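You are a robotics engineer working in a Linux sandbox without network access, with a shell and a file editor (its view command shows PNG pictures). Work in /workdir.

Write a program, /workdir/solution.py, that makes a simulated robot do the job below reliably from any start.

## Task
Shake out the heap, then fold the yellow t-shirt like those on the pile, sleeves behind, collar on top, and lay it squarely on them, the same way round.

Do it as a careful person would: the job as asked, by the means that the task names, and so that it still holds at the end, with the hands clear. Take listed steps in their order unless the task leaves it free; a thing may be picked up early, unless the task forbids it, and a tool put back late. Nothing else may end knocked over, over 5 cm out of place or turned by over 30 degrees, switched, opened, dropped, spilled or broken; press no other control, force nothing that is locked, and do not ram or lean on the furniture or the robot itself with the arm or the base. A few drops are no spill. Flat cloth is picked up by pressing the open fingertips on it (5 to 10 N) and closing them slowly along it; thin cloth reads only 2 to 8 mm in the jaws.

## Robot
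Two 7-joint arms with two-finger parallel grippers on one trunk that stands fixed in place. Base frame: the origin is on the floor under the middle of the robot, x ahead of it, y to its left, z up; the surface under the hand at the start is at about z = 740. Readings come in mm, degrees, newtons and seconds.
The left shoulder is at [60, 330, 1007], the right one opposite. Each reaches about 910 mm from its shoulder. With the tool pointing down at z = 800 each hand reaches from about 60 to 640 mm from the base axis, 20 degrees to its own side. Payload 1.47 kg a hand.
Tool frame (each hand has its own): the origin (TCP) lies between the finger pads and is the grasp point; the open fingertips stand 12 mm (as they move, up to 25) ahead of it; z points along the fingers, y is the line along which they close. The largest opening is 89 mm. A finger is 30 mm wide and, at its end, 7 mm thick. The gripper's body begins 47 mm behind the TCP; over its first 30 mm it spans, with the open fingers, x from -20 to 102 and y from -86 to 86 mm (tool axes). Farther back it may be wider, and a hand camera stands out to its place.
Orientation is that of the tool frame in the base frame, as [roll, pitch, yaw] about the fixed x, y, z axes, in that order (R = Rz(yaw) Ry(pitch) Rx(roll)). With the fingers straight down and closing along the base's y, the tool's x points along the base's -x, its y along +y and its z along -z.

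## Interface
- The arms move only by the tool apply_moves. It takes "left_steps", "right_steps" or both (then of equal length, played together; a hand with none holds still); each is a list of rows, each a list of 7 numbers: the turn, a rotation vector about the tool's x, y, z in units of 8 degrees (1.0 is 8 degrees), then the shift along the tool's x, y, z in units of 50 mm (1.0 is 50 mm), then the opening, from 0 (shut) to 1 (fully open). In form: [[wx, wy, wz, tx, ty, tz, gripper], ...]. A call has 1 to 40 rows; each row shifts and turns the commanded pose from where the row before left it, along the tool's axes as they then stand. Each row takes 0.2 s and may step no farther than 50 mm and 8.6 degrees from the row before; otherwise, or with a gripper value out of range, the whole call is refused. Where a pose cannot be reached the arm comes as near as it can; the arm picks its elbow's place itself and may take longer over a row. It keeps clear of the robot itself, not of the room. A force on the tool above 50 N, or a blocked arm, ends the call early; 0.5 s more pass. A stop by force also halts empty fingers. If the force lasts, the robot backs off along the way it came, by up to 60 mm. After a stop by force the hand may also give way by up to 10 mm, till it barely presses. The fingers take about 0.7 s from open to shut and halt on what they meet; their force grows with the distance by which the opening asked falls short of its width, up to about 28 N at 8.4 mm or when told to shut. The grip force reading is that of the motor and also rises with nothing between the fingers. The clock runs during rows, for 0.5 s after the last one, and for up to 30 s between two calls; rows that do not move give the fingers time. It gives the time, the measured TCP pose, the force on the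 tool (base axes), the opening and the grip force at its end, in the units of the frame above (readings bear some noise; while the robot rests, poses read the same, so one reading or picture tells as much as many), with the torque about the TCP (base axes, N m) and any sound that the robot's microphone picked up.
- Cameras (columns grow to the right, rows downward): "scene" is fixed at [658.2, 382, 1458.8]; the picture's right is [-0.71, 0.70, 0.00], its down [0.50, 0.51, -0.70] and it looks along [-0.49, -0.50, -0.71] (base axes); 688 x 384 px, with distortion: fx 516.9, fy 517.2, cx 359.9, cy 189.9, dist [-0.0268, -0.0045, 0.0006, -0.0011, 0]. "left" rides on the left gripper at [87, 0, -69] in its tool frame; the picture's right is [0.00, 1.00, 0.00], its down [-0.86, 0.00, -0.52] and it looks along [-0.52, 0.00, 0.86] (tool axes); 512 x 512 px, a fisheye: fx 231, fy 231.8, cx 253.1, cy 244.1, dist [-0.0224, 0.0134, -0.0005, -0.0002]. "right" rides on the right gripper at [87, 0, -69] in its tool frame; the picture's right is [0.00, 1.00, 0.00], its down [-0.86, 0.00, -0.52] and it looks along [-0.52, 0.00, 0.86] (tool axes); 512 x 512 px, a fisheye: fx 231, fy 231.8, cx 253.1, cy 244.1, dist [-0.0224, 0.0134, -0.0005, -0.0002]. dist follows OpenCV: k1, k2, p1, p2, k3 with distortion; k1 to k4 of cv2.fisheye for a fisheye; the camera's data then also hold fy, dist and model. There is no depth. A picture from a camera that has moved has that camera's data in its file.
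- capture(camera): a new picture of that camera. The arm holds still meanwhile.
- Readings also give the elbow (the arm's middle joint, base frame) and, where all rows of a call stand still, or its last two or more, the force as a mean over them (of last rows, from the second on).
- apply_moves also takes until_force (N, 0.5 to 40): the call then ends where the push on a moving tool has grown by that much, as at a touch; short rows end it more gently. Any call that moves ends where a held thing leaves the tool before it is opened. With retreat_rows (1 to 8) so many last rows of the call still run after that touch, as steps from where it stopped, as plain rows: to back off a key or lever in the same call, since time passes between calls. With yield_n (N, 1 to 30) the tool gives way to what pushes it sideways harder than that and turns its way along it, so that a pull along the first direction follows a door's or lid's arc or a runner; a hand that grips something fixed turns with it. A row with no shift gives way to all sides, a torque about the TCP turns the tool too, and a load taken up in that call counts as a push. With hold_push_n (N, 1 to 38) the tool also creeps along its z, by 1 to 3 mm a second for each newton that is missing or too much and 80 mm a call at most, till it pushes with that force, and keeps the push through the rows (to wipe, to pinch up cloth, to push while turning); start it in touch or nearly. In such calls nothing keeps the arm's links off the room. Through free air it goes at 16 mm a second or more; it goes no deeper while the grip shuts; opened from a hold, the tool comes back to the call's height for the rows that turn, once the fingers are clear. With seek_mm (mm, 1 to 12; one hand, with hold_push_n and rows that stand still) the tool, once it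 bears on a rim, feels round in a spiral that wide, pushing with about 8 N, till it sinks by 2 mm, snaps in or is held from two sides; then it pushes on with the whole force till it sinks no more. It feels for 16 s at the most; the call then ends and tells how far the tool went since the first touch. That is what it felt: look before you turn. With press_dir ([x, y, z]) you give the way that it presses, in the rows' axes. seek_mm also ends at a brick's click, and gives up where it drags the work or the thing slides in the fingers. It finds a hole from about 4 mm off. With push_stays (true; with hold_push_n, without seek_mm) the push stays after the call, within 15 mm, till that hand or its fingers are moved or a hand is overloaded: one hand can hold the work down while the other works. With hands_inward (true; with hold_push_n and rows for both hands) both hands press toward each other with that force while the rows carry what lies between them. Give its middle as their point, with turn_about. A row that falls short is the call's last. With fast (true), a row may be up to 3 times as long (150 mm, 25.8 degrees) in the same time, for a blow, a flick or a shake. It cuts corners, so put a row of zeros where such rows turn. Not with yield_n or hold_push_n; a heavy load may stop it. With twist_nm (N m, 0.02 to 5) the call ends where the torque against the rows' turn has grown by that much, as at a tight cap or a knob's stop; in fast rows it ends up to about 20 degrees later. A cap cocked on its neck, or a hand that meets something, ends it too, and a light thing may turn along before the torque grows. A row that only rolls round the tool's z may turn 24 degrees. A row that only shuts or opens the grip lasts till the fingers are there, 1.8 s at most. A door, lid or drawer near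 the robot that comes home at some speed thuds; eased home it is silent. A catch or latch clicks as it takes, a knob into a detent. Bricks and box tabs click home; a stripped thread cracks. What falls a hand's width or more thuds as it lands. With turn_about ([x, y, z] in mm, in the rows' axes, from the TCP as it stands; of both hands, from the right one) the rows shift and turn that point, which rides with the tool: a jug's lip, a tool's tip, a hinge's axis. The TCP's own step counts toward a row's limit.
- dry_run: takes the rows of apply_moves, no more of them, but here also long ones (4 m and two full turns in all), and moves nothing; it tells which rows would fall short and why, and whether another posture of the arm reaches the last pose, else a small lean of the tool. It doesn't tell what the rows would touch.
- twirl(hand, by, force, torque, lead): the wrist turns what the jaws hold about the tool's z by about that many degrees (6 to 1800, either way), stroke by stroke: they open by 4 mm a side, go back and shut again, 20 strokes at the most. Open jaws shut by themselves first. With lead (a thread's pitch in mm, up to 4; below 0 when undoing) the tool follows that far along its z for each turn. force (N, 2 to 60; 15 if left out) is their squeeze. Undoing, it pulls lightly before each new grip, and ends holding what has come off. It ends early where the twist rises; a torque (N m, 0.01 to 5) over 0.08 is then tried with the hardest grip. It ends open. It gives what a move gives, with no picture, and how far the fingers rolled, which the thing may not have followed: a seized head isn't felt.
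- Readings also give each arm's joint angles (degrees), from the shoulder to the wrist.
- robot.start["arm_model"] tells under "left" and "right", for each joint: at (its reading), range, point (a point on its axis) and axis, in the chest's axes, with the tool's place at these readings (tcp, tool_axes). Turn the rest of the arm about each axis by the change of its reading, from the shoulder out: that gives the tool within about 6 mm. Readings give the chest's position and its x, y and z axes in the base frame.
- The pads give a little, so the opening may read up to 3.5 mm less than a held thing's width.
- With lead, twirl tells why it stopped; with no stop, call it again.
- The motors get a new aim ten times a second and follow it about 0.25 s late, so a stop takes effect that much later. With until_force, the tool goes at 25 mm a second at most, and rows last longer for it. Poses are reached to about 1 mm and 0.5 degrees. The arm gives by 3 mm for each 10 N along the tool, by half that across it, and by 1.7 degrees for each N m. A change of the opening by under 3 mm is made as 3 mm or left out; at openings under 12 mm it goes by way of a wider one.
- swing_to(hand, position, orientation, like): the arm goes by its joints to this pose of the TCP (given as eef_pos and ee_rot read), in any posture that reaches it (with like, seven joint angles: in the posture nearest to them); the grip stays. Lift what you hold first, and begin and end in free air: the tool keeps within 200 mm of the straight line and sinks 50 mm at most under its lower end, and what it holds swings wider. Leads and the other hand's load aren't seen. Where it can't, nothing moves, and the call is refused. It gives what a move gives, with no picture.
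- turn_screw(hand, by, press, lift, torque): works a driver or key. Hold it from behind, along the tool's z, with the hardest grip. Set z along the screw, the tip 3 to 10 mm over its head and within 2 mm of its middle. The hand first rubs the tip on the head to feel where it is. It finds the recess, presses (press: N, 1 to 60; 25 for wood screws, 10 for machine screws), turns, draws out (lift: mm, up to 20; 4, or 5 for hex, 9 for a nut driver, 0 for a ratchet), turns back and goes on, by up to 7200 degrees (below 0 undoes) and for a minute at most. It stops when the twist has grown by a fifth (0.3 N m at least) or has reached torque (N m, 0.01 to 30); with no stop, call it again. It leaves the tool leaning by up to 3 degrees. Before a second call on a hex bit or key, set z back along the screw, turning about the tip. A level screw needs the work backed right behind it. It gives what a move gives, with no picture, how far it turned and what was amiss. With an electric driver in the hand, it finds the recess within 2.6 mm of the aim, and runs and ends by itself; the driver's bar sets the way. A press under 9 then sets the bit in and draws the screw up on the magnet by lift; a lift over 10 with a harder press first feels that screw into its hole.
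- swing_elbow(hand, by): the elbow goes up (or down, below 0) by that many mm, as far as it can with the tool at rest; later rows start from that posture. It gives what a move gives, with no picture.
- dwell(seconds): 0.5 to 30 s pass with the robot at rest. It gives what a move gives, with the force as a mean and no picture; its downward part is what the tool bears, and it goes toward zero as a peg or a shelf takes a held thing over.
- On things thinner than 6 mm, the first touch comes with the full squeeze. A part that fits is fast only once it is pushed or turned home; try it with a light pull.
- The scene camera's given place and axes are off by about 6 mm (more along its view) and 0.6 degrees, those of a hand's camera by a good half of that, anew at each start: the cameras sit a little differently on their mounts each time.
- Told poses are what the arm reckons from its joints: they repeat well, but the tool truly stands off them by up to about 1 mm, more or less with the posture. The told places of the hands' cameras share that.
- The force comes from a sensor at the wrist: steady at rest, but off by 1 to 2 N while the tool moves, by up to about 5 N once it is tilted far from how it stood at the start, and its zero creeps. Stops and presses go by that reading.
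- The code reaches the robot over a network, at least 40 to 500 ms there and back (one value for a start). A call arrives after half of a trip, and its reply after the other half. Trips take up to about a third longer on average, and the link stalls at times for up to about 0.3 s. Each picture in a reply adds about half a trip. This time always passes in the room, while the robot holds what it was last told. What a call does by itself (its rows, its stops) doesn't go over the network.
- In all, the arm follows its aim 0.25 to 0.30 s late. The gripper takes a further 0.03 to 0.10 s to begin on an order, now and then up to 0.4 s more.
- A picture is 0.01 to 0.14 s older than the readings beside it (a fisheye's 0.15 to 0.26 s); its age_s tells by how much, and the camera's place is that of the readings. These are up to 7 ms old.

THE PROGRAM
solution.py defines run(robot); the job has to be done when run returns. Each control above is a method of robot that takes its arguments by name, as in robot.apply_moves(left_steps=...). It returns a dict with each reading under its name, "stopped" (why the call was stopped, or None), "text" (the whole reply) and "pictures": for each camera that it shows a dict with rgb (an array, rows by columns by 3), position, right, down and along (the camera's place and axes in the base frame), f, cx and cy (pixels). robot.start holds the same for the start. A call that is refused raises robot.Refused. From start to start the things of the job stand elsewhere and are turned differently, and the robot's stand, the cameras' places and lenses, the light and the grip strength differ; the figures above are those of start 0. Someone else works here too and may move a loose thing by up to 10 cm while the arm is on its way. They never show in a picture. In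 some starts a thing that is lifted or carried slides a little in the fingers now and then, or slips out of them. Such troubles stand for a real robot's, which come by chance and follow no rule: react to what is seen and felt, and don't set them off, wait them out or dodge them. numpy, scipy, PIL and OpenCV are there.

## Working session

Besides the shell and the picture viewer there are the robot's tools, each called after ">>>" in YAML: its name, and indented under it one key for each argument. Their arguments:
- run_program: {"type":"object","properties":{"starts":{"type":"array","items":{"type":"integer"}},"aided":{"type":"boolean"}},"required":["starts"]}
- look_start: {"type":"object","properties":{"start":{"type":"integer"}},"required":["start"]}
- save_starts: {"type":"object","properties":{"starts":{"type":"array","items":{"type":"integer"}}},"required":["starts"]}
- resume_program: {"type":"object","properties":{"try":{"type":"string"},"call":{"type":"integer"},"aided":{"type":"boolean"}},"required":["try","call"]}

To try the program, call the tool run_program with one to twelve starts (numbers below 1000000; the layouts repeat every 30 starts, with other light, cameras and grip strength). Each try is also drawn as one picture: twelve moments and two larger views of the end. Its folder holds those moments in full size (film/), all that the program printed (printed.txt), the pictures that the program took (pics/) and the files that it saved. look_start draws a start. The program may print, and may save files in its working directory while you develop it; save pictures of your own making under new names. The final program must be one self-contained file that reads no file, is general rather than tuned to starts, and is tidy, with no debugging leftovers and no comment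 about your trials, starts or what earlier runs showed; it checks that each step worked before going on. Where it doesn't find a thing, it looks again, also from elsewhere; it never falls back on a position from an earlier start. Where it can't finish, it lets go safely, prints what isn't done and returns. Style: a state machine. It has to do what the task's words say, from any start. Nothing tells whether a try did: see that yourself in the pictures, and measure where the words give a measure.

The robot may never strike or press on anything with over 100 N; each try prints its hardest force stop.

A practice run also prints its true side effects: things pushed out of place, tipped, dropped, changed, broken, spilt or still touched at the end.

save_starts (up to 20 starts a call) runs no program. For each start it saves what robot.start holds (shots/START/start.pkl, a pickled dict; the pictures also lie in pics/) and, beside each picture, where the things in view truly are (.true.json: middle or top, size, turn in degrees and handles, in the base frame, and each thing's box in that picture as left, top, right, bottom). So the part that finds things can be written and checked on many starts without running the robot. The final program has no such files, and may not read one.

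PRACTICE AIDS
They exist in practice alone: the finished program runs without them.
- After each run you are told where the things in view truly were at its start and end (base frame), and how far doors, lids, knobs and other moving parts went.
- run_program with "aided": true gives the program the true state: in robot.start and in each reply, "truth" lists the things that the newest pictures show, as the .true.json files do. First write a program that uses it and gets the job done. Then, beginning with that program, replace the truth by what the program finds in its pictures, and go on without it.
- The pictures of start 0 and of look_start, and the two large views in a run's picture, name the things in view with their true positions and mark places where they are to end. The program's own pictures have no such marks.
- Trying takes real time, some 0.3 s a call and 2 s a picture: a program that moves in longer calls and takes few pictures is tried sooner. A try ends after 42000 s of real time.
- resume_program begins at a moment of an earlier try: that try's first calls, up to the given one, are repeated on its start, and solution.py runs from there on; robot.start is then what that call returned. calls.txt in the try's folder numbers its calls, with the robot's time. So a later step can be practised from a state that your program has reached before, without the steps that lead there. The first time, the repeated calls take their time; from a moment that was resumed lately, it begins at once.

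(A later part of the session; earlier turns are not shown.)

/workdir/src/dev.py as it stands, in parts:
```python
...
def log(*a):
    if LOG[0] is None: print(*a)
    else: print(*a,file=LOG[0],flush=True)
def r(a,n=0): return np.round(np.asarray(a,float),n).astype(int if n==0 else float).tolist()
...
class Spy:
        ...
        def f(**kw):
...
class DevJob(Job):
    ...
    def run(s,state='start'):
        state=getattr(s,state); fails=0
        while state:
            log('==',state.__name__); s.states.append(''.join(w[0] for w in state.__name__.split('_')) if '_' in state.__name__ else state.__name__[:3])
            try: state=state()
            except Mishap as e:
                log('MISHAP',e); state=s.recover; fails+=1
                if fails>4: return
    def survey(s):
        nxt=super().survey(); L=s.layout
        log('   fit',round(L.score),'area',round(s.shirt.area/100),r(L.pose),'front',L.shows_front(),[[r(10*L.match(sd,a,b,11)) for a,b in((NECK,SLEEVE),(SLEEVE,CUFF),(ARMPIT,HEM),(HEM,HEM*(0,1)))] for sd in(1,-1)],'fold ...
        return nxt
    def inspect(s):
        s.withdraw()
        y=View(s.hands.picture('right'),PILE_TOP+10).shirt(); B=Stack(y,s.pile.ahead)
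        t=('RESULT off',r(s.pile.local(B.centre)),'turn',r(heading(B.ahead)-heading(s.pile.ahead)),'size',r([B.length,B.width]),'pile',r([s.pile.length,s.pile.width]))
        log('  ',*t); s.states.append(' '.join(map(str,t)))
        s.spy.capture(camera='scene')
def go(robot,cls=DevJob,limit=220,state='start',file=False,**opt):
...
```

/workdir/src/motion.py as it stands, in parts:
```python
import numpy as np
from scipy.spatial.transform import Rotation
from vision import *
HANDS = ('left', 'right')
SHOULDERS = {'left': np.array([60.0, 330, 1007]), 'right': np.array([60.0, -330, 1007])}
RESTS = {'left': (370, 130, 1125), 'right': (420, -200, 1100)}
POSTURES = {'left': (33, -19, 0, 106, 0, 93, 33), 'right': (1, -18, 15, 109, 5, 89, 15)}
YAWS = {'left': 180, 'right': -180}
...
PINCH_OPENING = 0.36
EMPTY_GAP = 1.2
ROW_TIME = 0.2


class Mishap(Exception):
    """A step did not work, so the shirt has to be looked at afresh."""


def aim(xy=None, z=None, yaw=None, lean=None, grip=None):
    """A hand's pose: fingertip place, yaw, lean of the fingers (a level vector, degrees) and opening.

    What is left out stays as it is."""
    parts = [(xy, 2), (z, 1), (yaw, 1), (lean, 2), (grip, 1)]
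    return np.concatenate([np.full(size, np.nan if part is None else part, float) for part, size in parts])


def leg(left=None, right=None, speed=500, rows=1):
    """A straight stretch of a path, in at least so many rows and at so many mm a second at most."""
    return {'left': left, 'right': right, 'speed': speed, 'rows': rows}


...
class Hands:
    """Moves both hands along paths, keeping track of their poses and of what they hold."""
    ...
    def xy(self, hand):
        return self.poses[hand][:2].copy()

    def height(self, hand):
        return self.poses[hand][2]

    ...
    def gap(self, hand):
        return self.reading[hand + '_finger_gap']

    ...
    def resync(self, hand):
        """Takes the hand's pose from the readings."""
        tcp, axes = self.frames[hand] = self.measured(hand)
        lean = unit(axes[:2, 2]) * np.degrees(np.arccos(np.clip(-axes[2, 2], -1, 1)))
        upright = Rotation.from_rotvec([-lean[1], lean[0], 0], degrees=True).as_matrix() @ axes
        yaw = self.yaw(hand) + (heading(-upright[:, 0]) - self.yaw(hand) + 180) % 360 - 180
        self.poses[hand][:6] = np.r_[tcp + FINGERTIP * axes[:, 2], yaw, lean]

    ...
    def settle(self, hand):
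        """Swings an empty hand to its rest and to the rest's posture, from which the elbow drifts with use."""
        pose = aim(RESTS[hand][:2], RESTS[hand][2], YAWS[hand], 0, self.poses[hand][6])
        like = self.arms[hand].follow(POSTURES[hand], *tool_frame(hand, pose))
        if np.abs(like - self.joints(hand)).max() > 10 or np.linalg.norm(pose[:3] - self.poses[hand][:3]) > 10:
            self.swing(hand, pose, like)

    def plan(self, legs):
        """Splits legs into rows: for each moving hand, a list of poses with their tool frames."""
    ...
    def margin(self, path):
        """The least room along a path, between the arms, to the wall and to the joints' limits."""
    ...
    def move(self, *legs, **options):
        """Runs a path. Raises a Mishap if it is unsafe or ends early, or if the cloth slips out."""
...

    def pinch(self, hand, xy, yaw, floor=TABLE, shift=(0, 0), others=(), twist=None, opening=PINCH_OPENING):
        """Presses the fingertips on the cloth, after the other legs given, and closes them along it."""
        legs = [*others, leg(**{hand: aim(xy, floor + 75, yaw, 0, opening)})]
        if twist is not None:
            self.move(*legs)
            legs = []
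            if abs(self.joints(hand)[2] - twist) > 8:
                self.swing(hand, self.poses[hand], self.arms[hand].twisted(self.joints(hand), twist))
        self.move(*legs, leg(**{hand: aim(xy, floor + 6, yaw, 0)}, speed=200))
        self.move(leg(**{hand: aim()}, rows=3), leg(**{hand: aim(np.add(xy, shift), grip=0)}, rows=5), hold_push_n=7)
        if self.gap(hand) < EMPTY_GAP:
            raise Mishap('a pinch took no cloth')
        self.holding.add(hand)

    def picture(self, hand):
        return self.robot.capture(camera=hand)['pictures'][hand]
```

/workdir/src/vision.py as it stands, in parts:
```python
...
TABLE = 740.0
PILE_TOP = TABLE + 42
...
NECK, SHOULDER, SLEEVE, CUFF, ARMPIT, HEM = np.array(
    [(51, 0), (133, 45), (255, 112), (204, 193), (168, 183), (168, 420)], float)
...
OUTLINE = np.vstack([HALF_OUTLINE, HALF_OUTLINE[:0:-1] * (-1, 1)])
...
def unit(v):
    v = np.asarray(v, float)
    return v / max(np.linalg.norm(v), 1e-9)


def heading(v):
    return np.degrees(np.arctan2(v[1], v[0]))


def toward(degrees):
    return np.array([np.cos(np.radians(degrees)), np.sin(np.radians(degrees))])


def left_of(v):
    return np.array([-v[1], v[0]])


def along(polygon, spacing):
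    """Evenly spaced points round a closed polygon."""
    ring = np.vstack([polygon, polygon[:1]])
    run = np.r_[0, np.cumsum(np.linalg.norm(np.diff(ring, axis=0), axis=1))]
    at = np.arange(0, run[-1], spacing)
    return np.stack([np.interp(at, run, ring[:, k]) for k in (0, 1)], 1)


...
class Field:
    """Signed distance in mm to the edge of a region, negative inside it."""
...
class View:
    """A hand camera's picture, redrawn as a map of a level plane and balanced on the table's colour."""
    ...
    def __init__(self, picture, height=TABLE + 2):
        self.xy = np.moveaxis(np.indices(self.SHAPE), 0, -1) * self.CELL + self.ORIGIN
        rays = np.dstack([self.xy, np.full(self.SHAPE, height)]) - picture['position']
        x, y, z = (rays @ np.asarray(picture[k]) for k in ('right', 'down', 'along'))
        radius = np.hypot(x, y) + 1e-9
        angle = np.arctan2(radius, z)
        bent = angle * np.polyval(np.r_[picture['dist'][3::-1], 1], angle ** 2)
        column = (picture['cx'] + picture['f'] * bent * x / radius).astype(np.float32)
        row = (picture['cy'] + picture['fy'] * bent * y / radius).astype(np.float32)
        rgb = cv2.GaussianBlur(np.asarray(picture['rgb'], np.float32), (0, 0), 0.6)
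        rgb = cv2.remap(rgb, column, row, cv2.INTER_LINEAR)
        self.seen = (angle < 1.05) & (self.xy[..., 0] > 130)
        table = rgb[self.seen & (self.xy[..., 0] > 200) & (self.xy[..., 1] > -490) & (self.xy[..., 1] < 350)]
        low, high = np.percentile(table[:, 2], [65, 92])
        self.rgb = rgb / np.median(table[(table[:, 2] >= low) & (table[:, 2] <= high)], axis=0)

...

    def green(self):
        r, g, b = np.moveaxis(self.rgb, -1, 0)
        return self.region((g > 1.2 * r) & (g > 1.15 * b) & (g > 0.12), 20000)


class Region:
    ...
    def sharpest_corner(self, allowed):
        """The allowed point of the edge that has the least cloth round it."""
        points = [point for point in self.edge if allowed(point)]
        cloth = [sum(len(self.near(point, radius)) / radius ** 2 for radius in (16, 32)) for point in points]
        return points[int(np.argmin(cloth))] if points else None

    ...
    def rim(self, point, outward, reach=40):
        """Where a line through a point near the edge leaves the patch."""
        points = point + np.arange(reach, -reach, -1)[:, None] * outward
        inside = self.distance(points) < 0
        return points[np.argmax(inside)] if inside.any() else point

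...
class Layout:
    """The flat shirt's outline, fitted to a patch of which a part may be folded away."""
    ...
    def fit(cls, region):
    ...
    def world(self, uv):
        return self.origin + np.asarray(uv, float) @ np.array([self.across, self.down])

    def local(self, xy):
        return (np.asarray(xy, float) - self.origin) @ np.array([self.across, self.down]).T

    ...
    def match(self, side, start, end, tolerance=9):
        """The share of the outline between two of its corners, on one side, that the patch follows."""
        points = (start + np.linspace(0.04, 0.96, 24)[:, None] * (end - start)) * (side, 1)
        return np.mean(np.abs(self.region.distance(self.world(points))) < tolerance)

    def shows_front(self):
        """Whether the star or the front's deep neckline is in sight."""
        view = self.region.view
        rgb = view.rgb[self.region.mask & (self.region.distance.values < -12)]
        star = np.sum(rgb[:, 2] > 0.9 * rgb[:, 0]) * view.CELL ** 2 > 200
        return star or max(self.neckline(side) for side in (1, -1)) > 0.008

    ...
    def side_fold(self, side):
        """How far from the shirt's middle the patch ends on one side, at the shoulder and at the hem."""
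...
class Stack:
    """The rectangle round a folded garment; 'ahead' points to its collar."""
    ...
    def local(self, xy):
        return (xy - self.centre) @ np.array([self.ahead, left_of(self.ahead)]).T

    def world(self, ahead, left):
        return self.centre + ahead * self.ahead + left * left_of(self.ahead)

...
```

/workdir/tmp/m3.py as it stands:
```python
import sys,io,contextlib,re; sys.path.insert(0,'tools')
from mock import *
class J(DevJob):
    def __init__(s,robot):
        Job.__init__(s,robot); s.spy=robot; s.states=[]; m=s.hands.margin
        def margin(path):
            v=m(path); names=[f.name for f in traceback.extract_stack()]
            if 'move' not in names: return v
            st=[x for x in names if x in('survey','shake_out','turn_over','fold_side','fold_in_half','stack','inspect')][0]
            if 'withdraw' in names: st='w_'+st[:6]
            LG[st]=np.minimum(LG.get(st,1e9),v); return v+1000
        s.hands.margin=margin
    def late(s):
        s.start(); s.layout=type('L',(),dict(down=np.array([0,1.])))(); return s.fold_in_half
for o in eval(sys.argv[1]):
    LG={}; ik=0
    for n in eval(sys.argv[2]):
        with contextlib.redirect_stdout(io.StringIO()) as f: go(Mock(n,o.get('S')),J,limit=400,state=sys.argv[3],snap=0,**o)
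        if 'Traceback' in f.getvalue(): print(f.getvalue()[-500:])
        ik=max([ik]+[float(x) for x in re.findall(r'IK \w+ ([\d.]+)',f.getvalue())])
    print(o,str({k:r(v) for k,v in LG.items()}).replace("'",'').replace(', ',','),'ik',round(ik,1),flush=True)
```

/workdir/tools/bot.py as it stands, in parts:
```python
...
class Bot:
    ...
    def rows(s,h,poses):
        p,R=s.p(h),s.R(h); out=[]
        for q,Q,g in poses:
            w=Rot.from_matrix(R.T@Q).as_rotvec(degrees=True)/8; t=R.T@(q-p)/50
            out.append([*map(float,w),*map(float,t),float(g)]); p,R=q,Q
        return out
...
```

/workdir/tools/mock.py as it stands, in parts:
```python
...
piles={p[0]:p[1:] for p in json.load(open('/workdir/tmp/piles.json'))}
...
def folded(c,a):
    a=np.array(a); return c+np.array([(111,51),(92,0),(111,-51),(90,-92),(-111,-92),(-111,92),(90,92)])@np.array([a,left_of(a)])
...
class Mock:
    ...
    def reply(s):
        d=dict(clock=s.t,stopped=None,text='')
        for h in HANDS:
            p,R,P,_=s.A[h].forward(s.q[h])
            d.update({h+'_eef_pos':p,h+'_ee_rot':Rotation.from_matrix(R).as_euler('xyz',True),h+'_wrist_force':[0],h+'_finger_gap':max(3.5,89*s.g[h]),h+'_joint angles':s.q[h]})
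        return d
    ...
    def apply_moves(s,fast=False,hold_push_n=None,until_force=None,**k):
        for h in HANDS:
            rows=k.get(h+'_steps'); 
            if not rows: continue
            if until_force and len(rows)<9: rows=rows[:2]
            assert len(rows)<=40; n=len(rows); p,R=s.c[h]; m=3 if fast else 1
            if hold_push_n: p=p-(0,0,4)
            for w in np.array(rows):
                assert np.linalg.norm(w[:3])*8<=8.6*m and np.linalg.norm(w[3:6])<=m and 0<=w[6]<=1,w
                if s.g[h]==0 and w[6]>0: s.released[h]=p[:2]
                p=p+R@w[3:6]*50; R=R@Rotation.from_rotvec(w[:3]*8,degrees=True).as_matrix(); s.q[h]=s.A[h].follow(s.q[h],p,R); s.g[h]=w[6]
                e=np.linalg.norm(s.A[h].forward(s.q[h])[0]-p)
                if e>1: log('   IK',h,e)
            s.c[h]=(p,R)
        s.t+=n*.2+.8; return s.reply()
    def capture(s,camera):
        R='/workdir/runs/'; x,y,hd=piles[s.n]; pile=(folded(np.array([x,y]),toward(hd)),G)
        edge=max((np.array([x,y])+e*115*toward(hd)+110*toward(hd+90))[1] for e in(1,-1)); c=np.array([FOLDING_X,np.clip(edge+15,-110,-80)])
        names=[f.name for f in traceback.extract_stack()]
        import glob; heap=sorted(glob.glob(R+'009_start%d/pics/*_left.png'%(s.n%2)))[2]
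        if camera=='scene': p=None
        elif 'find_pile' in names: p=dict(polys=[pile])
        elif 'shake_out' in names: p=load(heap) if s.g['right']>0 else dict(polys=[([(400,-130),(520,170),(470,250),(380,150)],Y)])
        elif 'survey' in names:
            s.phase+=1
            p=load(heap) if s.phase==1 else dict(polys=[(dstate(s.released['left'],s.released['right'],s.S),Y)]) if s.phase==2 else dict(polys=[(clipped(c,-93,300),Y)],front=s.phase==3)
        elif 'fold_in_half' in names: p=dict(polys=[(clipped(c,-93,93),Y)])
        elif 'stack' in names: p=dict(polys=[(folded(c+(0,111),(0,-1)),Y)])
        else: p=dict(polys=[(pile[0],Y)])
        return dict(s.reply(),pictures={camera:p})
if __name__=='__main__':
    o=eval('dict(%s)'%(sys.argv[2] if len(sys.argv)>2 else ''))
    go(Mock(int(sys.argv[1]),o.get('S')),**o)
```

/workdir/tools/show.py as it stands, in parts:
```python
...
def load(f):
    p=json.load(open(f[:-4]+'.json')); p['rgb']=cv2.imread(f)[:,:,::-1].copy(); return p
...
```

View /workdir/tmp/a.png

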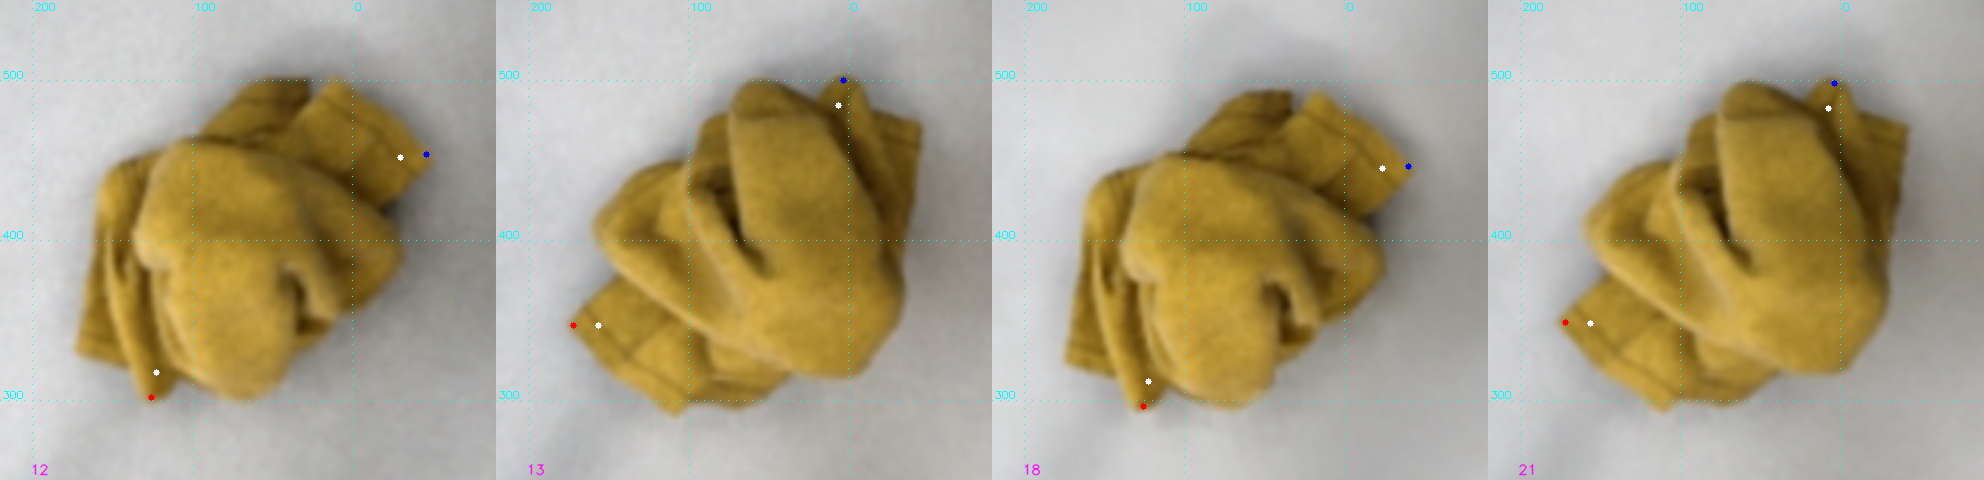

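```bash
cd /workdir && python - <<'E'
s=open('src/motion.py').read()
old=s[s.index("    def pinch(self"):s.index("    def picture(self")]
new='''    def touch_down(self, poses, floor, others=()):
        """Brings the fingertips to just over a height, by way of the other legs given."""
        def at(height):
            return {hand: np.r_[pose[:2], floor + height, pose[3:]] for hand, pose in poses.items()}

        self.move(*others, leg(**at(75)), leg(**at(6), speed=200))

    def pinch(self, grips, floor=TABLE, others=(), opening=PINCH_OPENING):
        """Presses the fingertips on the cloth and closes them along it, each hand shifting as its grip says."""
        self.touch_down({hand: aim(grip.xy, 0, grip.yaw, 0, opening) for hand, grip in grips.items()}, floor, others)
        closed = {hand: aim(grip.xy + grip.shift, grip=0) for hand, grip in grips.items()}
        self.move(leg(**{hand: aim() for hand in grips}, rows=3), leg(**closed, rows=5), hold_push_n=7)
        self.holding |= {hand for hand in grips if self.gap(hand) >= EMPTY_GAP}
        if not self.holding.issuperset(grips):
            raise Mishap('a pinch took no cloth')

'''
s=s.replace(old,new)
s=s.replace("RESTS = {'left': (370, 130, 1125)","RESTS = {'left': (390, 110, 1135)")
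s=s.replace("import numpy as np\n","from collections import namedtuple\nimport numpy as np\n",1)
s=s.replace("class Mishap(Exception):","Grip = namedtuple('Grip', 'xy yaw shift')\n\n\nclass Mishap(Exception):").replace("ROW_TIME = 0.2\n\n\n","ROW_TIME = 0.2\n\n")
open('src/motion.py','w').write(s)

s=open('src/vision.py').read()
s=s.replace("self.seen = (angle < 1.05)","self.seen = (angle < 1.1)")
s=s.replace('''    def green(self):''','''    def things(self):
        """Where something other than the bare table shows."""
        light, dark = self.rgb.max(-1), self.rgb.min(-1)
        return ndimage.binary_opening(self.seen & ((dark < 0.72 * light) | (light < 0.45)), iterations=4)

    def green(self):''')
s=s.replace('''    def shows_front(self):''','''    def shows_hem(self):
        """Whether the hem lies straight and open, with both its corners."""
        return all(min(self.match(side, HEM, HEM * (0, 1), 12), self.match(side, HEM, HEM - (0, 110), 14)) > 0.7
                   for side in (1, -1))

    def shows_front(self):''')
open('src/vision.py','w').write(s)
E
cat > src/job.py <<'E'
import numpy as np
from vision import *
from motion import *

FOLDED_LENGTH, FOLDED_WIDTH = 226.0, 190.0
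HEM_X = 228.0
OPT = dict(trail=25, taut=3, opening=0.36, inset=15, landing=16, lean=30, apex=0.65, half_apex=0.55, half_landing=30,
           half_lean=0, press=5, stack='side', top=8, pile_trail=10, short=6)


def yaw_for(closing, preferred):
    """The yaw nearest the preferred one at which the fingers close along a line."""
    return preferred + (heading(closing) - preferred) % 180 - 90


def wrapped(degrees):
    return (degrees + 180) % 360 - 180


def mirrored(point, line):
    """A point's mirror image in the line through two points."""
    normal = left_of(unit(line[1] - line[0]))
    return point - 2 * ((point - line[0]) @ normal) * normal


def in_reach(hand, point):
    return 190 < np.linalg.norm(point - SHOULDERS[hand][:2]) < 700 and point[0] > 200


def paired(points, leftward=90):
    """Shares two points out among the hands."""
    return dict(zip(HANDS, sorted(points, key=lambda point: -point @ toward(leftward))))


class Job:
    """The state machine. Each state is a method that returns the next state."""

    def __init__(self, robot):
        self.hands = Hands(robot)
        self.shirt = self.layout = self.pile = self.clearance = None
        self.things = np.zeros(View.SHAPE, bool)
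        self.shakes = 0
        self.ahead = toward(0)

    def run(self):
        state = self.start
        while state:
            try:
                state = state()
            except Mishap as mishap:
                print(f'{state.__name__}: {mishap}')
                state = self.recover

    def start(self):
        for hand in ('right', 'left'):
            self.hands.settle(hand)
        self.pile = self.find_pile()
        return self.survey

    def recover(self):
        """Lays down what is still held, in the middle of the free table."""
        hands = self.hands
        for hand in HANDS:
            hands.resync(hand)
        hands.move(leg(**{hand: aim(z=max(hands.height(hand), TABLE + 110)) for hand in HANDS}, speed=200))
        if hands.holding:
            idle = {hand: aim(np.multiply((400, 380), (1, sign)), 1150, YAWS[hand], 0)
                    for hand, sign in zip(HANDS, (1, -1)) if hand not in hands.holding}
            shift = np.array([380, 110]) - np.mean([hands.xy(hand) for hand in hands.holding], axis=0)
            hands.move(*[leg(**idle)] * bool(idle), leg(**{hand: aim(hands.xy(hand) + shift, TABLE + 70, lean=0)
                                                           for hand in hands.holding}, speed=300))
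        self.let_go()
        return self.survey

    def let_go(self, away=(0, 0)):
        """Opens the fingers a little and slides them off the cloth."""
        hands = self.hands
        hands.move(leg(aim(grip=0.22), aim(grip=0.22)),
                   leg(**{hand: aim(hands.xy(hand) + away, hands.height(hand) + 14) for hand in HANDS}, speed=70))

    @staticmethod
    def rest(hand):
        return aim(RESTS[hand][:2], RESTS[hand][2], YAWS[hand], 0, PINCH_OPENING)

    def withdraw(self):
        """Takes the empty hands up and back to their rests."""
        hands = self.hands
        up = {hand: aim(z=max(hands.height(hand), TABLE + 130)) for hand in HANDS}
        rising = [leg(**up, speed=300)] if min(map(hands.height, HANDS)) < TABLE + 129 else []
        home = leg(self.rest('left'), self.rest('right'), speed=600)
        if np.any(hands.margin(hands.plan([*rising, home])) < (5, 0, 4)):
            hands.move(*rising, leg(left=aim(hands.xy('left') + (0, 100), 1100), right=aim()))
        else:
            hands.move(*rising, home)
        for hand in ('right', 'left'):
            hands.settle(hand)

    def look(self):
        """Finds the shirt, and notes where other things stand."""
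        self.withdraw()
        view = View(self.hands.picture('left'))
        self.shirt = view.shirt()
        open_to_view = view.seen & (self.shirt.distance.values > 14)
        self.things = np.where(open_to_view, view.things(), self.things)
        self.clearance = Field(self.things, view.ORIGIN, view.CELL)
        return self.shirt

    def find_pile(self):
        green = View(self.hands.picture('right'), PILE_TOP - 12).green()
        return Stack(green)

    def lane(self):
        """The line, ahead of the robot, along which the shirt is laid."""
        pile_edge = max(self.pile.world(end * 115, 110)[1] for end in (1, -1))
        return np.clip(pile_edge + 235, 75, 100)

    def grip(self, edge, inward, yaw, inset=15, opening=PINCH_OPENING):
        """A grip on an edge, clear of other things: the inner finger stays and the outer one gathers the edge to it."""
        outer = (45 * opening + 7) * -inward + np.array([-15, 0, 15])[:, None] * left_of(inward)
        spots = [edge + depth * inward for depth in range(inset, inset + 60, 3)]
        spot = next((spot for spot in spots if self.clearance(spot + outer).min() > 8), None)
        if spot is None:
            raise Mishap('no room for the fingers')
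        return Grip(spot, yaw_for(inward, yaw), 40 * opening * inward)

    def survey(self):
        """Looks at the shirt and picks the step that suits how it lies."""
        layout = self.layout = Layout.fit(self.look())
        if not (self.shakes and layout.shows_hem()):
            return self.shake_out
        if layout.down[0] > -0.9 or min(layout.match(side, ARMPIT, HEM, 14) for side in (1, -1)) < 0.7:
            return self.spread
        return self.turn_round if layout.shows_front() else self.fold_sides

    def shake(self, depth):
        """Legs that shake what the hands hold, twice."""
        hands = self.hands
        strokes = [leg(**{hand: aim(z=hands.height(hand) - down) for hand in hands.holding}, speed=720)
                   for down in (depth, depth, 0, 0)]
        return strokes * 2

    def stretch(self, longest):
        """Parts the hands till the cloth between them is taut. Gives the span for a slight pull."""
        hands = self.hands
        between = hands.xy('left') - hands.xy('right')
        more = max(longest - np.linalg.norm(between), 10) / 2 * unit(between)
        hands.move(leg(aim(hands.xy('left') + more), aim(hands.xy('right') - more), 25), until_force=2.5)
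        return np.linalg.norm(hands.xy('left') - hands.xy('right')) - 10

    def far_corners(self):
        """The sleeves' tips if one of them can be told, else the two points that lie farthest apart."""
        layout, shirt = self.layout, self.shirt
        if layout.score > 400 and any(min(layout.match(side, SHOULDER, SLEEVE), layout.match(side, SLEEVE, CUFF)) > 0.6
                                      for side in (1, -1)):
            tips = [shirt.sharpest_corner(lambda point: np.linalg.norm(point - layout.world(SLEEVE * (side, 1))) < 75)
                    for side in (1, -1)]
            if not any(tip is None for tip in tips):
                return tips
        apart = np.linalg.norm(shirt.edge[:, None] - shirt.edge, axis=2)
        return shirt.edge[list(np.unravel_index(apart.argmax(), apart.shape))]

    def shake_out(self):
        """Takes the shirt by two far corners, shakes it between them and draws it onto the table."""
        hands, shirt = self.hands, self.shirt
        self.shakes += 1
        tips = paired(self.far_corners())
        turn = wrapped(90 - heading(tips['left'] - tips['right']))
        hands.pinch({hand: self.grip(tips[hand], shirt.inward(tips[hand]), YAWS[hand] - turn, 13) for hand in HANDS})
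        middle = self.lane()

        def pair(x, z, span, speed):
            return leg(aim((x, middle + span / 2), z, 180, 0), aim((x, middle - span / 2), z, -180, 0), speed)

        span = np.linalg.norm(hands.xy('left') - hands.xy('right'))
        hands.move(leg(aim(z=885), aim(z=885), 300), pair(480, 1135, span, 350), pair(480, 1135, max(span, 330), 200))
        hands.move(*self.shake(70))
        span = self.stretch(490)
        hands.move(pair(480, 1135, span, 100), *self.shake(85), pair(600, 1075, span, 250), pair(580, 1015, span, 200),
                   pair(335, 812, span, 225), pair(280, 800, span - 70, 200))
        self.let_go()
        return self.survey

    def hang_by_hem(self, leftward, direction):
        """Takes both corners of the hem. Gives a function for legs that hold it taut, along the given direction."""
        hands, layout, shirt = self.hands, self.layout, self.shirt
        edges = paired([shirt.rim(shirt.rim(layout.world((side * HEM[0], HEM[1] - 25)), side * layout.across)
                                  - 18 * side * layout.across + 25 * layout.down, layout.down) for side in (1, -1)],
                       leftward)
        turn = wrapped(direction - heading(edges['left'] - edges['right']))
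        hands.pinch({hand: self.grip(edges[hand], -layout.down, 0.9 * YAWS[hand] - turn / 2) for hand in HANDS})
        between = hands.xy('left') - hands.xy('right')
        middle, span = hands.xy('right') + between / 2, np.linalg.norm(between) + OPT['taut']
        yaws = {hand: hands.yaw(hand) for hand in HANDS}

        def held(xy, lift, speed, share=1):
            half = span / 2 * toward(heading(between) + share * turn)
            return leg(**{hand: aim(xy + sign * half, TABLE + lift, yaws[hand] + share * turn, 0)
                          for hand, sign in zip(HANDS, (1, -1))}, speed=speed)

        top = np.array([440.0, 100.0])
        hands.move(held(middle - 40 * layout.down, 130, 250, 0),
                   *[held(middle + share * (top - middle), 300 + 190 * share, 350, share) for share in (0.25, 0.5, 0.75, 1)])
        return held

    def spread(self, leftward=90):
        """Hangs the shirt from its hem, shakes it and draws it onto the table with the collar away from the robot."""
        held = self.hang_by_hem(leftward, 90)
        self.snapshot()
        end = np.array([HEM_X + 30, self.lane()])
        hang, trail = HEM[1] - 22, OPT['trail']
        self.hands.move(*self.shake(70), held(end + (hang + trail + 25, 0), hang + 40, 250),
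                        held(end + (hang + trail, 0), hang, 130), held(end + (70, 0), 65, 210), held(end, 12, 120))
        self.let_go((-30, 0))
        return self.survey

    def turn_round(self):
        """Lays the hem down crosswise and takes it with the other hands, so that the front comes to lie underneath."""
        held = self.hang_by_hem(90, 0)
        self.hands.move(held((410, 190), 430, 250), held((410, 170), 250, 250), held((410, 35), 70, 210),
                        held((410, -25), 14, 140))
        self.let_go((0, -25))
        self.layout = Layout.fit(self.look())
        return self.spread(180) if self.layout.shows_hem() else self.shake_out

    def snapshot(self):
        pass

    def fold_over(self, line, landing, apex, lean):
        """Carries the held edge over a crease, lays it down on the other side and slides the fingers off it."""
        hands = self.hands
        starts = {hand: hands.xy(hand) for hand in HANDS}
        ways = {hand: mirrored(starts[hand], line) - starts[hand] for hand in HANDS}
        onward = unit(ways['left'])
        short = OPT['short'] + 0.4 * (landing - 6)
        path = []
        for share, rise in ((0.15, 0.5), (0.5, 1), (0.8, 0.5), (1, 0)):
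            path.append(leg(**{hand: aim(starts[hand] + share * (ways[hand] - short * onward),
                                         TABLE + share * landing + rise * apex * np.linalg.norm(ways[hand]) / 2,
                                         lean=-share * lean * onward) for hand in HANDS}, speed=160 if rise else 110))
        hands.move(*path)
        self.snapshot()
        self.let_go(35 * onward)

    def fold_side(self, side, creases):
        """Folds one side in, along a crease that lies so far from the middle at the shoulder and at the hem."""
        layout, shirt = self.layout, self.shirt
        outward = side * layout.across
        uv = layout.local(shirt.edge) * (side, 1)
        upper = uv[(uv[:, 1] > 60) & (uv[:, 1] < 190)]
        sleeve = layout.world(upper[np.argmax(upper @ (1, -0.15))] * (side, 1) + (0, 6))
        hem = shirt.rim(layout.world((side * (HEM[0] - 30), HEM[1])), layout.down) - 17 * layout.down + 30 * outward
        far, near = HANDS if outward[1] > 0 else HANDS[::-1]
        self.hands.pinch({hand: self.grip(shirt.rim(point, outward), -outward, YAWS[hand], OPT['inset'], OPT['opening'])
                          for hand, point in ((far, sleeve), (near, hem))}, opening=OPT['opening'])
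        self.fold_over(layout.world(np.c_[side * creases, [SHOULDER[1], HEM[1]]]), OPT['landing'], OPT['apex'], OPT['lean'])
        self.layout = Layout(self.look(), layout.origin, layout.pose[2])
        return self.layout.side_fold(side)

    def fold_sides(self):
        """Folds both sides onto the back, so that the strip gets the pile's width."""
        half = np.full(2, FOLDED_WIDTH / 2)
        first, bow = self.fold_side(1, half)
        self.fold_side(-1, half + 0.6 * (half - first))
        return self.fold_in_half

    def fold_in_half(self):
        """Brings the hem over onto the shoulders."""
        shirt = self.shirt
        strip = Stack(shirt, -self.layout.down)
        ahead = self.ahead = strip.ahead
        off = max(strip.width / 2 - 22, 66)
        self.hands.pinch({hand: self.grip(shirt.rim(strip.world(-strip.length / 2, side * off), -ahead), ahead, side * 250)
                          for hand, side in zip(HANDS, (1, -1))}, TABLE + 4)
        top = strip.local(shirt.edge)[:, 0].max()
        line = np.array([strip.world(top - FOLDED_LENGTH + 4, left) for left in (90, -90)])
        self.fold_over(line, OPT['half_landing'], OPT['half_apex'], OPT['half_lean'])
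        return self.stack if OPT['stack'] in ('one', 'flank') else self.swivel

    def swivel(self):
        """Turns the folded shirt round under the fingertips, so that its fold lies away from the robot."""
        hands = self.hands
        bundle = Stack(self.look(), self.ahead)
        turn = (180 - heading(bundle.ahead)) % 360
        yaw = 90 + heading(bundle.ahead)
        hands.touch_down({'left': aim(bundle.centre, 0, yaw, 0, 0.9)}, TABLE + 14)
        hands.move(leg(left=aim(), rows=4), leg(left=aim((410, 80), yaw=yaw + turn), rows=24), hold_push_n=OPT['press'])
        self.ahead = toward(180)
        return self.stack

    def stack(self):
        """Lifts the folded shirt by its fold and draws it onto the pile, collar on top."""
        hands, how = self.hands, OPT['stack']
        bundle = Stack(self.look(), self.ahead)
        pile = self.pile = self.find_pile()
        half = np.array([bundle.length, bundle.width]) / 2
        inward, hang = np.array([1.0, 0]), bundle.length - 14
        spots = {hand: np.array([17 - half[0], side * (half[1] - 15)]) for hand, side in zip(HANDS, (-1, 1))}
        yaws = dict(side=(180, -180), diag=(225, -225), perp=(90, -270), one=(0, -90), flank=(180, -180))[how]
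        if how == 'one':
            spots = {'right': np.array([16 - half[0], 0])}
        if how == 'flank':
            inward, hang = np.array([0, 1.0]), bundle.width - 14
            spots = {'left': np.array([18 - half[0], 15 - half[1]]), 'right': np.array([half[0] - 58, 15 - half[1]])}
        source = bundle.world(*inward) - bundle.centre
        target = pile.world(*inward * (1, -1)) - pile.centre
        turn = wrapped(heading(-target) - heading(source))
        if how == 'one':
            turn = turn % 360 - 360
        skew = wrapped(heading(bundle.ahead) - heading(self.ahead))
        yaws = dict(zip(HANDS, np.add(yaws, skew)))
        others = [leg(left=aim((370, 400)))] if how == 'one' else []
        hands.pinch({hand: Grip(bundle.world(*spots[hand]), yaws[hand], np.zeros(2)) for hand in spots}, TABLE + 10, others)
        goals = {hand: pile.world(*spots[hand] * (1, -1)) for hand in spots}
        starts = {hand: hands.xy(hand) for hand in spots}
        middle, goal = (np.mean(list(points.values()), axis=0) for points in (starts, goals))
        lean = np.clip((-385 - pile.world(-100, -80)[1]) * 0.3, 0, 24)
        leans = {'right': -lean * left_of(pile.ahead), 'left': -(lean + 20 * (how == 'perp')) * left_of(pile.ahead)}

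        def held(centre, z, speed, share=1):
            spin = np.array([toward(share * turn), left_of(toward(share * turn))])
            return leg(**{hand: aim(centre + (starts[hand] - middle) @ spin, z, yaws[hand] + share * turn,
                                    share * leans[hand]) for hand in spots}, speed=speed)

        start, above = middle + 0.6 * hang * source, goal + (hang + OPT['pile_trail'] + 10) * target
        if how == 'flank':
            above = goal + 0.8 * hang * target
        hands.move(held(middle + 0.35 * hang * source, TABLE + 0.7 * hang, 200, 0),
                   *[held(start + share * (above - start), PILE_TOP + hang + 30, 220, share) for share in np.linspace(0, 1, 7)])
        self.snapshot()
        hands.move(held(above - 10 * target, PILE_TOP + hang, 100), held(goal + 55 * target, PILE_TOP + 60, 140),
                   held(goal, PILE_TOP + OPT['top'], 80))
        self.let_go(-12 * target)
        return self.inspect

    def inspect(self):
        self.withdraw()
        return None


def run(robot):
    Job(robot).run()
E
python - <<'E'
s=open('/workdir/src/dev.py').read()
a=s.index("    def survey(s):"); b=s.index("    def inspect(s):")
s=s[:a]+'''    def survey(s):
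        nxt=super().survey(); s.fitlog(); return nxt
    def fitlog(s):
        L=s.layout
        log('   fit',round(L.score),'area',round(s.shirt.area/100),r(L.pose),'front',L.shows_front(),'hem',L.shows_hem(),[[r(10*L.match(sd,a,b,11)) for a,b in((NECK,SLEEVE),(SLEEVE,CUFF),(ARMPIT,HEM),(HEM,HEM*(0,1)))] for sd in(1,-1)],'folds',[(r(f[0]),r(f[1])) if f else None for f in (L.side_fold(1),L.side_fold(-1))])
    def fold_side(s,side,creases):
        log('   crease',side,r(creases)); v=super().fold_side(side,creases); s.fitlog(); return v
    def look(s):
        R=super().look(); B=Stack(R,s.ahead); log('   box',r(B.centre),r(heading(B.ahead)),r([B.length,B.width]),'fill',r(100*R.area/B.length/B.width)); return R
'''+s[b:]
s=s.replace("if fails>4: return","if fails>OPT.get('fails',2): return")
open('/workdir/src/dev.py','w').write(s)

s=open('/workdir/tools/mock.py').read()
a=s.index("    def capture(s,camera):"); b=s.index("if __name__")
s=s[:a]+'''    def capture(s,camera):
        R='/workdir/runs/'; x,y,hd=piles[s.n]; pile=(folded(np.array([x,y]),toward(hd)),G)
        edge=max((np.array([x,y])+e*115*toward(hd)+110*toward(hd+90))[1] for e in(1,-1)); c=np.clip(edge+235,75,100)
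        fr=traceback.extract_stack(); names=[f.name for f in fr]
        def F(lo=-999,hi=999):
            P=along(OUTLINE,2); P=P[(P[:,0]>lo)&(P[:,0]<hi)]; return np.c_[HEM_X+420-P[:,1],c+P[:,0]]
        rect=lambda x0,x1,y0,y1:[(x0,y0),(x1,y0),(x1,y1),(x0,y1)]
        T=(rect(223,523,362,612),(.9,.75,.5)); K=(rect(563,687,279,435),(.4,.4,.4)); sc=lambda *P,**k:dict(polys=[pile,T,K]+[(p,Y) for p in P],**k)
        if camera=='scene': p=None
        elif 'find_pile' in names: p=dict(polys=[pile])
        elif 'survey' in names:
            s.phase+=1
            if s.phase==1: p=load(R+'010_start%d/pics/005_left.png'%(12+s.n%2)) if os.path.exists(R+'010_start12/pics/005_left.png') else load(sorted(__import__('glob').glob(R+'010_start%d/pics/*_left.png'%(12+s.n%2)))[1])
            elif s.phase==2: p=sc(rect(250,515,c-168,c+168),rect(250,300,c-220,c+220))
            else: p=sc(F(),front=s.phase==3 and s.S)
        elif 'turn_round' in names: p=sc(rect(242,578,-55,200),rect(200,560,170,260))
        elif 'fold_side' in names: s.sides=getattr(s,'sides',0)+1; p=sc(F(hi=95) if s.sides==1 else F(-95,95))
        elif 'swivel' in names or ('stack' in names and OPT['stack'] in('one','flank')): p=sc(folded(np.array([HEM_X+420-111,c]),(1,0)))
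        elif 'stack' in names: p=sc(folded(np.array([410,80]),(-1,0)))
        else: p=dict(polys=[(pile[0],Y)])
        return dict(s.reply(),pictures={camera:p})
'''+s[b:]
s=s.replace("if until_force and len(rows)<9: rows=rows[:2]","if until_force: rows=rows[:-1] or rows").replace("m=3 if fast else 1","m=3 if fast else 1; assert not(fast and hold_push_n)")
open('/workdir/tools/mock.py','w').write(s)
s=open('/workdir/tmp/m3.py').read()
s=s.replace("('survey','shake_out','turn_over','fold_side','fold_in_half','stack','inspect')","('survey','shake_out','turn_round','spread','fold_side','fold_in_half','swivel','stack','inspect')")
s=s.replace("s.start(); s.layout=type('L',(),dict(down=np.array([0,1.])))(); return s.fold_in_half","s.start(); return s.stack if OPT['stack'] in('one','flank') else s.swivel")
open('/workdir/tmp/m3.py','w').write(s)
E
python tools/mock.py 2 "lax=999,snap=0,limit=400,S=1" | cut -c1-200
```

```text
{'trail': 25, 'taut': 3, 'opening': 0.36, 'inset': 15, 'landing': 16, 'lean': 30, 'apex': 0.65, 'half_apex': 0.55, 'half_landing': 30, 'half_lean': 0, 'press': 5, 'stack': 'side', 'top': 8, 'pile_trai
== start
1 sw0 t=1.8 l[415,206,1073] F[0] g89.0|r[420,-200,1124] F[0] g89.0   
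2 sw0 t=3.6 l[390,110,1159] F[0] g89.0|r[420,-200,1124] F[0] g89.0   
3 cap right
== survey
4 ap1 t=4.6 l[390,110,1160] F[0] g32.0|r[420,-200,1125] F[0] g32.0 m[194,98,72]  
5 cap left
   box [403, 68] 46 [168, 234] fill 74
   fit 239 area 292 [255, 144, 286] front False hem False [[7, 8, 1, 0], [0, 0, 0, 0]] folds [([110, 176], 117), None]
== shake_out
6 ap6 t=6.6 l[340,158,771] F[0] g32.0|r[452,-33,771] F[0] g32.0 m[104,101,23]  
7 ap8 t=9.0 l[347,145,767] F[0] g3.5|r[451,-19,767] F[0] g3.5 m[77,144,23]  
8 ap10 t=11.8 l[480,240,1160] F[0] g3.5|r[480,-90,1160] F[0] g3.5 m[67,115,26]  
9 ap8 t=14.2 l[480,240,1160] F[0] g3.5|r[480,-90,1160] F[0] g3.5 m[210,112,74]  
10 ap16 t=18.0 l[480,315,1160] F[0] g3.5|r[480,-165,1160] F[0] g3.5 m[220,103,82]  
11 ap24 t=23.6 l[284,274,824] F[0] g3.5|r[280,-125,825] F[0] g3.5 m[276,97,15]  
12 ap2 t=24.8 l[285,274,838] F[0] g19.6|r[280,-125,839] F[0] g19.6 m[275,93,15]  
== survey
13 ap4 t=26.4 l[390,110,1160] F[0] g32.0|r[420,-200,1125] F[0] g32.0 m[194,83,27]  
14 cap left
   box [382, 76] 0 [266, 441] fill 81
   fit 772 area 953 [94, 76, 270] front False hem True [[0, 4, 10, 10], [0, 4, 10, 10]] folds [([103, 207], 133), ([105, 205], 132)]
== spread
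15 ap6 t=28.4 l[500,227,771] F[0] g32.0|r[499,-74,771] F[0] g32.0 m[75,95,48]  
16 ap8 t=30.8 l[485,227,767] F[0] g3.5|r[485,-74,767] F[0] g3.5 m[75,142,45]  
17 ap10 t=33.6 l[440,252,1255] F[0] g3.5|r[439,-53,1255] F[0] g3.5 m[76,113,42]  
18 ap32 t=40.8 l[260,226,777] F[0] g3.5|r[258,-77,777] F[0] g3.5 m[74,112,7]  
19 ap4 t=42.4 l[232,225,790] F[0] g19.6|r[228,-77,791] F[0] g19.6 m[71,104,7]  
== survey
20 ap6 t=44.4 l[390,110,1160] F[0] g32.0|r[420,-200,1125] F[0] g32.0 m[64,59,18]  
21 sw0 t=46.2 l[390,110,1159] F[0] g32.0|r[420,-200,1125] F[0] g32.0   
22 cap left
   box [435, 75] 0 [416, 478] fill 74
   fit 1679 area 1476 [648, 76, 90] front True hem True [[10, 10, 10, 10], [10, 10, 10, 10]] folds [([232, 143], 49), ([235, 139], 44)]
== turn_round
23 ap6 t=48.2 l[245,225,770] F[0] g32.0|r[243,-74,771] F[0] g32.0 m[136,76,8]  
24 ap8 t=50.6 l[259,226,766] F[0] g3.5|r[257,-74,767] F[0] g3.5 m[143,120,8]  
25 ap13 t=54.0 l[585,103,1253] F[0] g3.5|r[287,98,1255] F[0] g3.5 m[33,71,11]  
   MARGIN [-10, 126, 30] (5, 15, 8, [279, 265, 1360, 50], [258, 180, 1352, 48])  
26 ap16 t=58.0 l[562,-25,779] F[0] g3.5|r[258,-25,779] F[0] g3.5 m[-10,126,30]  
27 ap4 t=59.6 l[562,-50,793] F[0] g19.6|r[258,-50,793] F[0] g19.6 m[119,126,26]  
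28 ap5 t=61.4 l[390,110,1160] F[0] g32.0|r[420,-200,1125] F[0] g32.0 m[72,112,29]  
29 cap left
   box [389, 102] 0 [380, 318] fill 91
30 ap6 t=63.4 l[259,-42,771] F[0] g32.0|r[560,-41,771] F[0] g32.0 m[90,107,42]  
31 ap8 t=65.8 l[259,-27,767] F[0] g3.5|r[560,-27,767] F[0] g3.5 m[134,136,39]  
32 ap13 t=69.2 l[440,252,1255] F[0] g3.5|r[439,-53,1255] F[0] g3.5 m[126,133,37]  
33 ap32 t=76.4 l[260,226,777] F[0] g3.5|r[258,-77,777] F[0] g3.5 m[150,111,8]  
34 ap4 t=78.0 l[232,225,790] F[0] g19.6|r[228,-77,791] F[0] g19.6 m[146,104,8]  
== survey
35 ap6 t=80.0 l[390,110,1160] F[0] g32.0|r[420,-200,1125] F[0] g32.0 m[136,46,18]  
36 sw0 t=81.8 l[390,110,1160] F[0] g32.0|r[420,-200,1124] F[0] g32.0   
37 cap left
   box [435, 75] 0 [416, 478] fill 74
   fit 1679 area 1476 [648, 76, 90] front False hem True [[10, 10, 10, 10], [10, 10, 10, 10]] folds [([232, 143], 49), ([235, 139], 44)]
== fold_sides
   crease 1 [95, 95]
38 ap8 t=84.2 l[528,312,771] F[0] g32.0|r[244,230,771] F[0] g32.0 m[75,100,52]  
39 ap8 t=86.6 l[528,297,767] F[0] g3.5|r[244,215,767] F[0] g3.5 m[91,256,52]  
40 ap12 t=89.8 l[528,42,777] F[0] g3.5|r[244,124,777] F[0] g3.5 m[87,172,38]  
41 ap4 t=91.4 l[528,7,791] F[0] g19.6|r[244,89,791] F[0] g19.6 m[80,142,32]  
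   MARGIN [37, -99, 31]  (5, 18, [157, -514, 1220], [-74, 50, 128, 122, -34, 87, 65]) 
   MARGIN [37, -99, 31]  (5, 18, [157, -514, 1220], [-74, 50, 128, 122, -34, 87, 65]) 
42 ap6 t=93.4 l[390,110,1160] F[0] g32.0|r[420,-200,1125] F[0] g32.0 m[37,-99,31]  
43 sw0 t=95.2 l[390,110,1160] F[0] g32.0|r[420,-200,1124] F[0] g32.0   
44 sw0 t=97.0 l[390,110,1159] F[0] g32.0|r[420,-200,1124] F[0] g32.0   
45 cap left
   box [423, 37] -15 [428, 347] fill 76
   fit 1058 area 1129 [648, 76, 90] front False hem False [[2, 0, 0, 6], [10, 10, 10, 10]] folds [([94, 93], 0), ([236, 140], 44)]
   crease -1 [96, 96]
46 ap6 t=99.0 l[244,-78,771] F[0] g32.0|r[528,-161,771] F[0] g32.0 m[114,99,47]  
47 ap8 t=101.4 l[244,-63,767] F[0] g3.5|r[528,-147,767] F[0] g3.5 m[137,112,45]  
48 ap12 t=104.6 l[244,27,777] F[0] g3.5|r[526,108,778] F[0] g3.5 m[99,125,24]  
49 ap4 t=106.2 l[245,61,792] F[0] g19.6|r[524,141,793] F[0] g19.6 m[86,293,17]  
50 ap6 t=108.2 l[390,110,1160] F[0] g32.0|r[420,-200,1125] F[0] g32.0 m[24,76,13]  
51 sw0 t=110.0 l[390,110,1160] F[0] g32.0|r[420,-200,1124] F[0] g32.0   
52 sw0 t=111.8 l[390,110,1159] F[0] g32.0|r[420,-200,1124] F[0] g32.0   
53 cap left
   box [435, 76] -1 [418, 193] fill 97
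   fit 434 area 782 [648, 75, 90] front False hem False [[2, 0, 0, 6], [2, 0, 0, 6]] folds [([95, 95], 0), ([96, 92], 1)]
== fold_in_half
54 ap6 t=113.8 l[242,153,775] F[0] g32.0|r[243,3,775] F[0] g32.0 m[35,104,9]  
55 ap8 t=116.2 l[257,152,771] F[0] g3.5|r[257,3,771] F[0] g3.5 m[53,189,9]  
56 ap15 t=120.0 l[581,149,795] F[0] g3.5|r[578,0,795] F[0] g3.5 m[53,183,14]  
57 ap4 t=121.6 l[616,149,809] F[0] g19.6|r[613,-1,809] F[0] g19.6 m[53,292,40]  
== swivel
   MARGIN [53, -27, 40]  (6, 18, [82, -442, 1282], [-98, 28, 135, 108, -20, 93, 39]) 
   MARGIN [53, -27, 40]  (6, 18, [82, -442, 1282], [-98, 28, 135, 108, -20, 93, 39]) 
58 ap6 t=123.6 l[390,110,1160] F[0] g32.0|r[420,-200,1125] F[0] g32.0 m[53,-27,40]  
59 sw0 t=125.4 l[390,110,1160] F[0] g32.0|r[420,-200,1124] F[0] g32.0   
60 sw0 t=127.2 l[390,110,1159] F[0] g32.0|r[420,-200,1124] F[0] g32.0   
61 cap left
   box [536, 76] 0 [222, 186] fill 96
62 ap6 t=129.2 l[536,76,785] F[0] g80.1|r[420,-200,1124] F[0] g32.0 m[185,98,68]  
63 ap28 t=135.6 l[410,80,781] F[0] g80.1|r[420,-200,1124] F[0] g32.0 m[213,98,44]  
== stack
64 ap6 t=137.6 l[390,110,1160] F[0] g32.0|r[420,-200,1125] F[0] g32.0 m[180,98,45]  
65 sw0 t=139.4 l[390,110,1159] F[0] g32.0|r[420,-200,1125] F[0] g32.0   
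66 cap left
   box [411, 80] 180 [223, 186] fill 96
67 cap right
68 ap6 t=141.4 l[506,158,781] F[0] g32.0|r[506,2,781] F[0] g32.0 m[36,102,54]  
69 ap8 t=143.8 l[506,158,777] F[0] g3.5|r[506,2,777] F[0] g3.5 m[36,160,54]  
70 ap20 t=148.6 l[493,-291,1043] F[0] g3.5|r[510,-447,1044] F[0] g3.5 m[28,35,46]  
   MARGIN [26, 7, 10]  (15, 1, [-15, -311, 1295], [-18, -25, -6, 171, -40, 36, 4]) 
71 ap15 t=152.4 l[266,-316,812] F[0] g3.5|r[284,-473,813] F[0] g3.5 m[26,7,10]  
   MARGIN [39, 1, 10]  (3, 1, [-23, -317, 1293], [-15, -26, -9, 168, -32, 45, -5]) 
72 ap3 t=153.8 l[254,-317,826] F[0] g19.6|r[275,-476,827] F[0] g19.6 m[39,1,10]  
== inspect
   MARGIN [62, -9, 21]  (2, 3, [-25, -323, 1292], [-11, -27, -10, 154, -21, 67, -15]) 
   MARGIN [62, -9, 21]  (2, 3, [-25, -323, 1292], [-11, -27, -10, 154, -21, 67, -15]) 
73 ap7 t=156.0 l[390,110,1160] F[0] g32.0|r[420,-200,1125] F[0] g32.0 m[62,-9,21]  
74 sw0 t=157.8 l[390,110,1159] F[0] g32.0|r[420,-200,1125] F[0] g32.0   
75 cap right
   RESULT off [0, 0] turn 0 size [222, 188] pile [222, 188]
76 cap scene
sta so spr tr fs fih swi sta ins RESULT off [0, 0] turn 0 size [222, 188] pile [222, 188]
```

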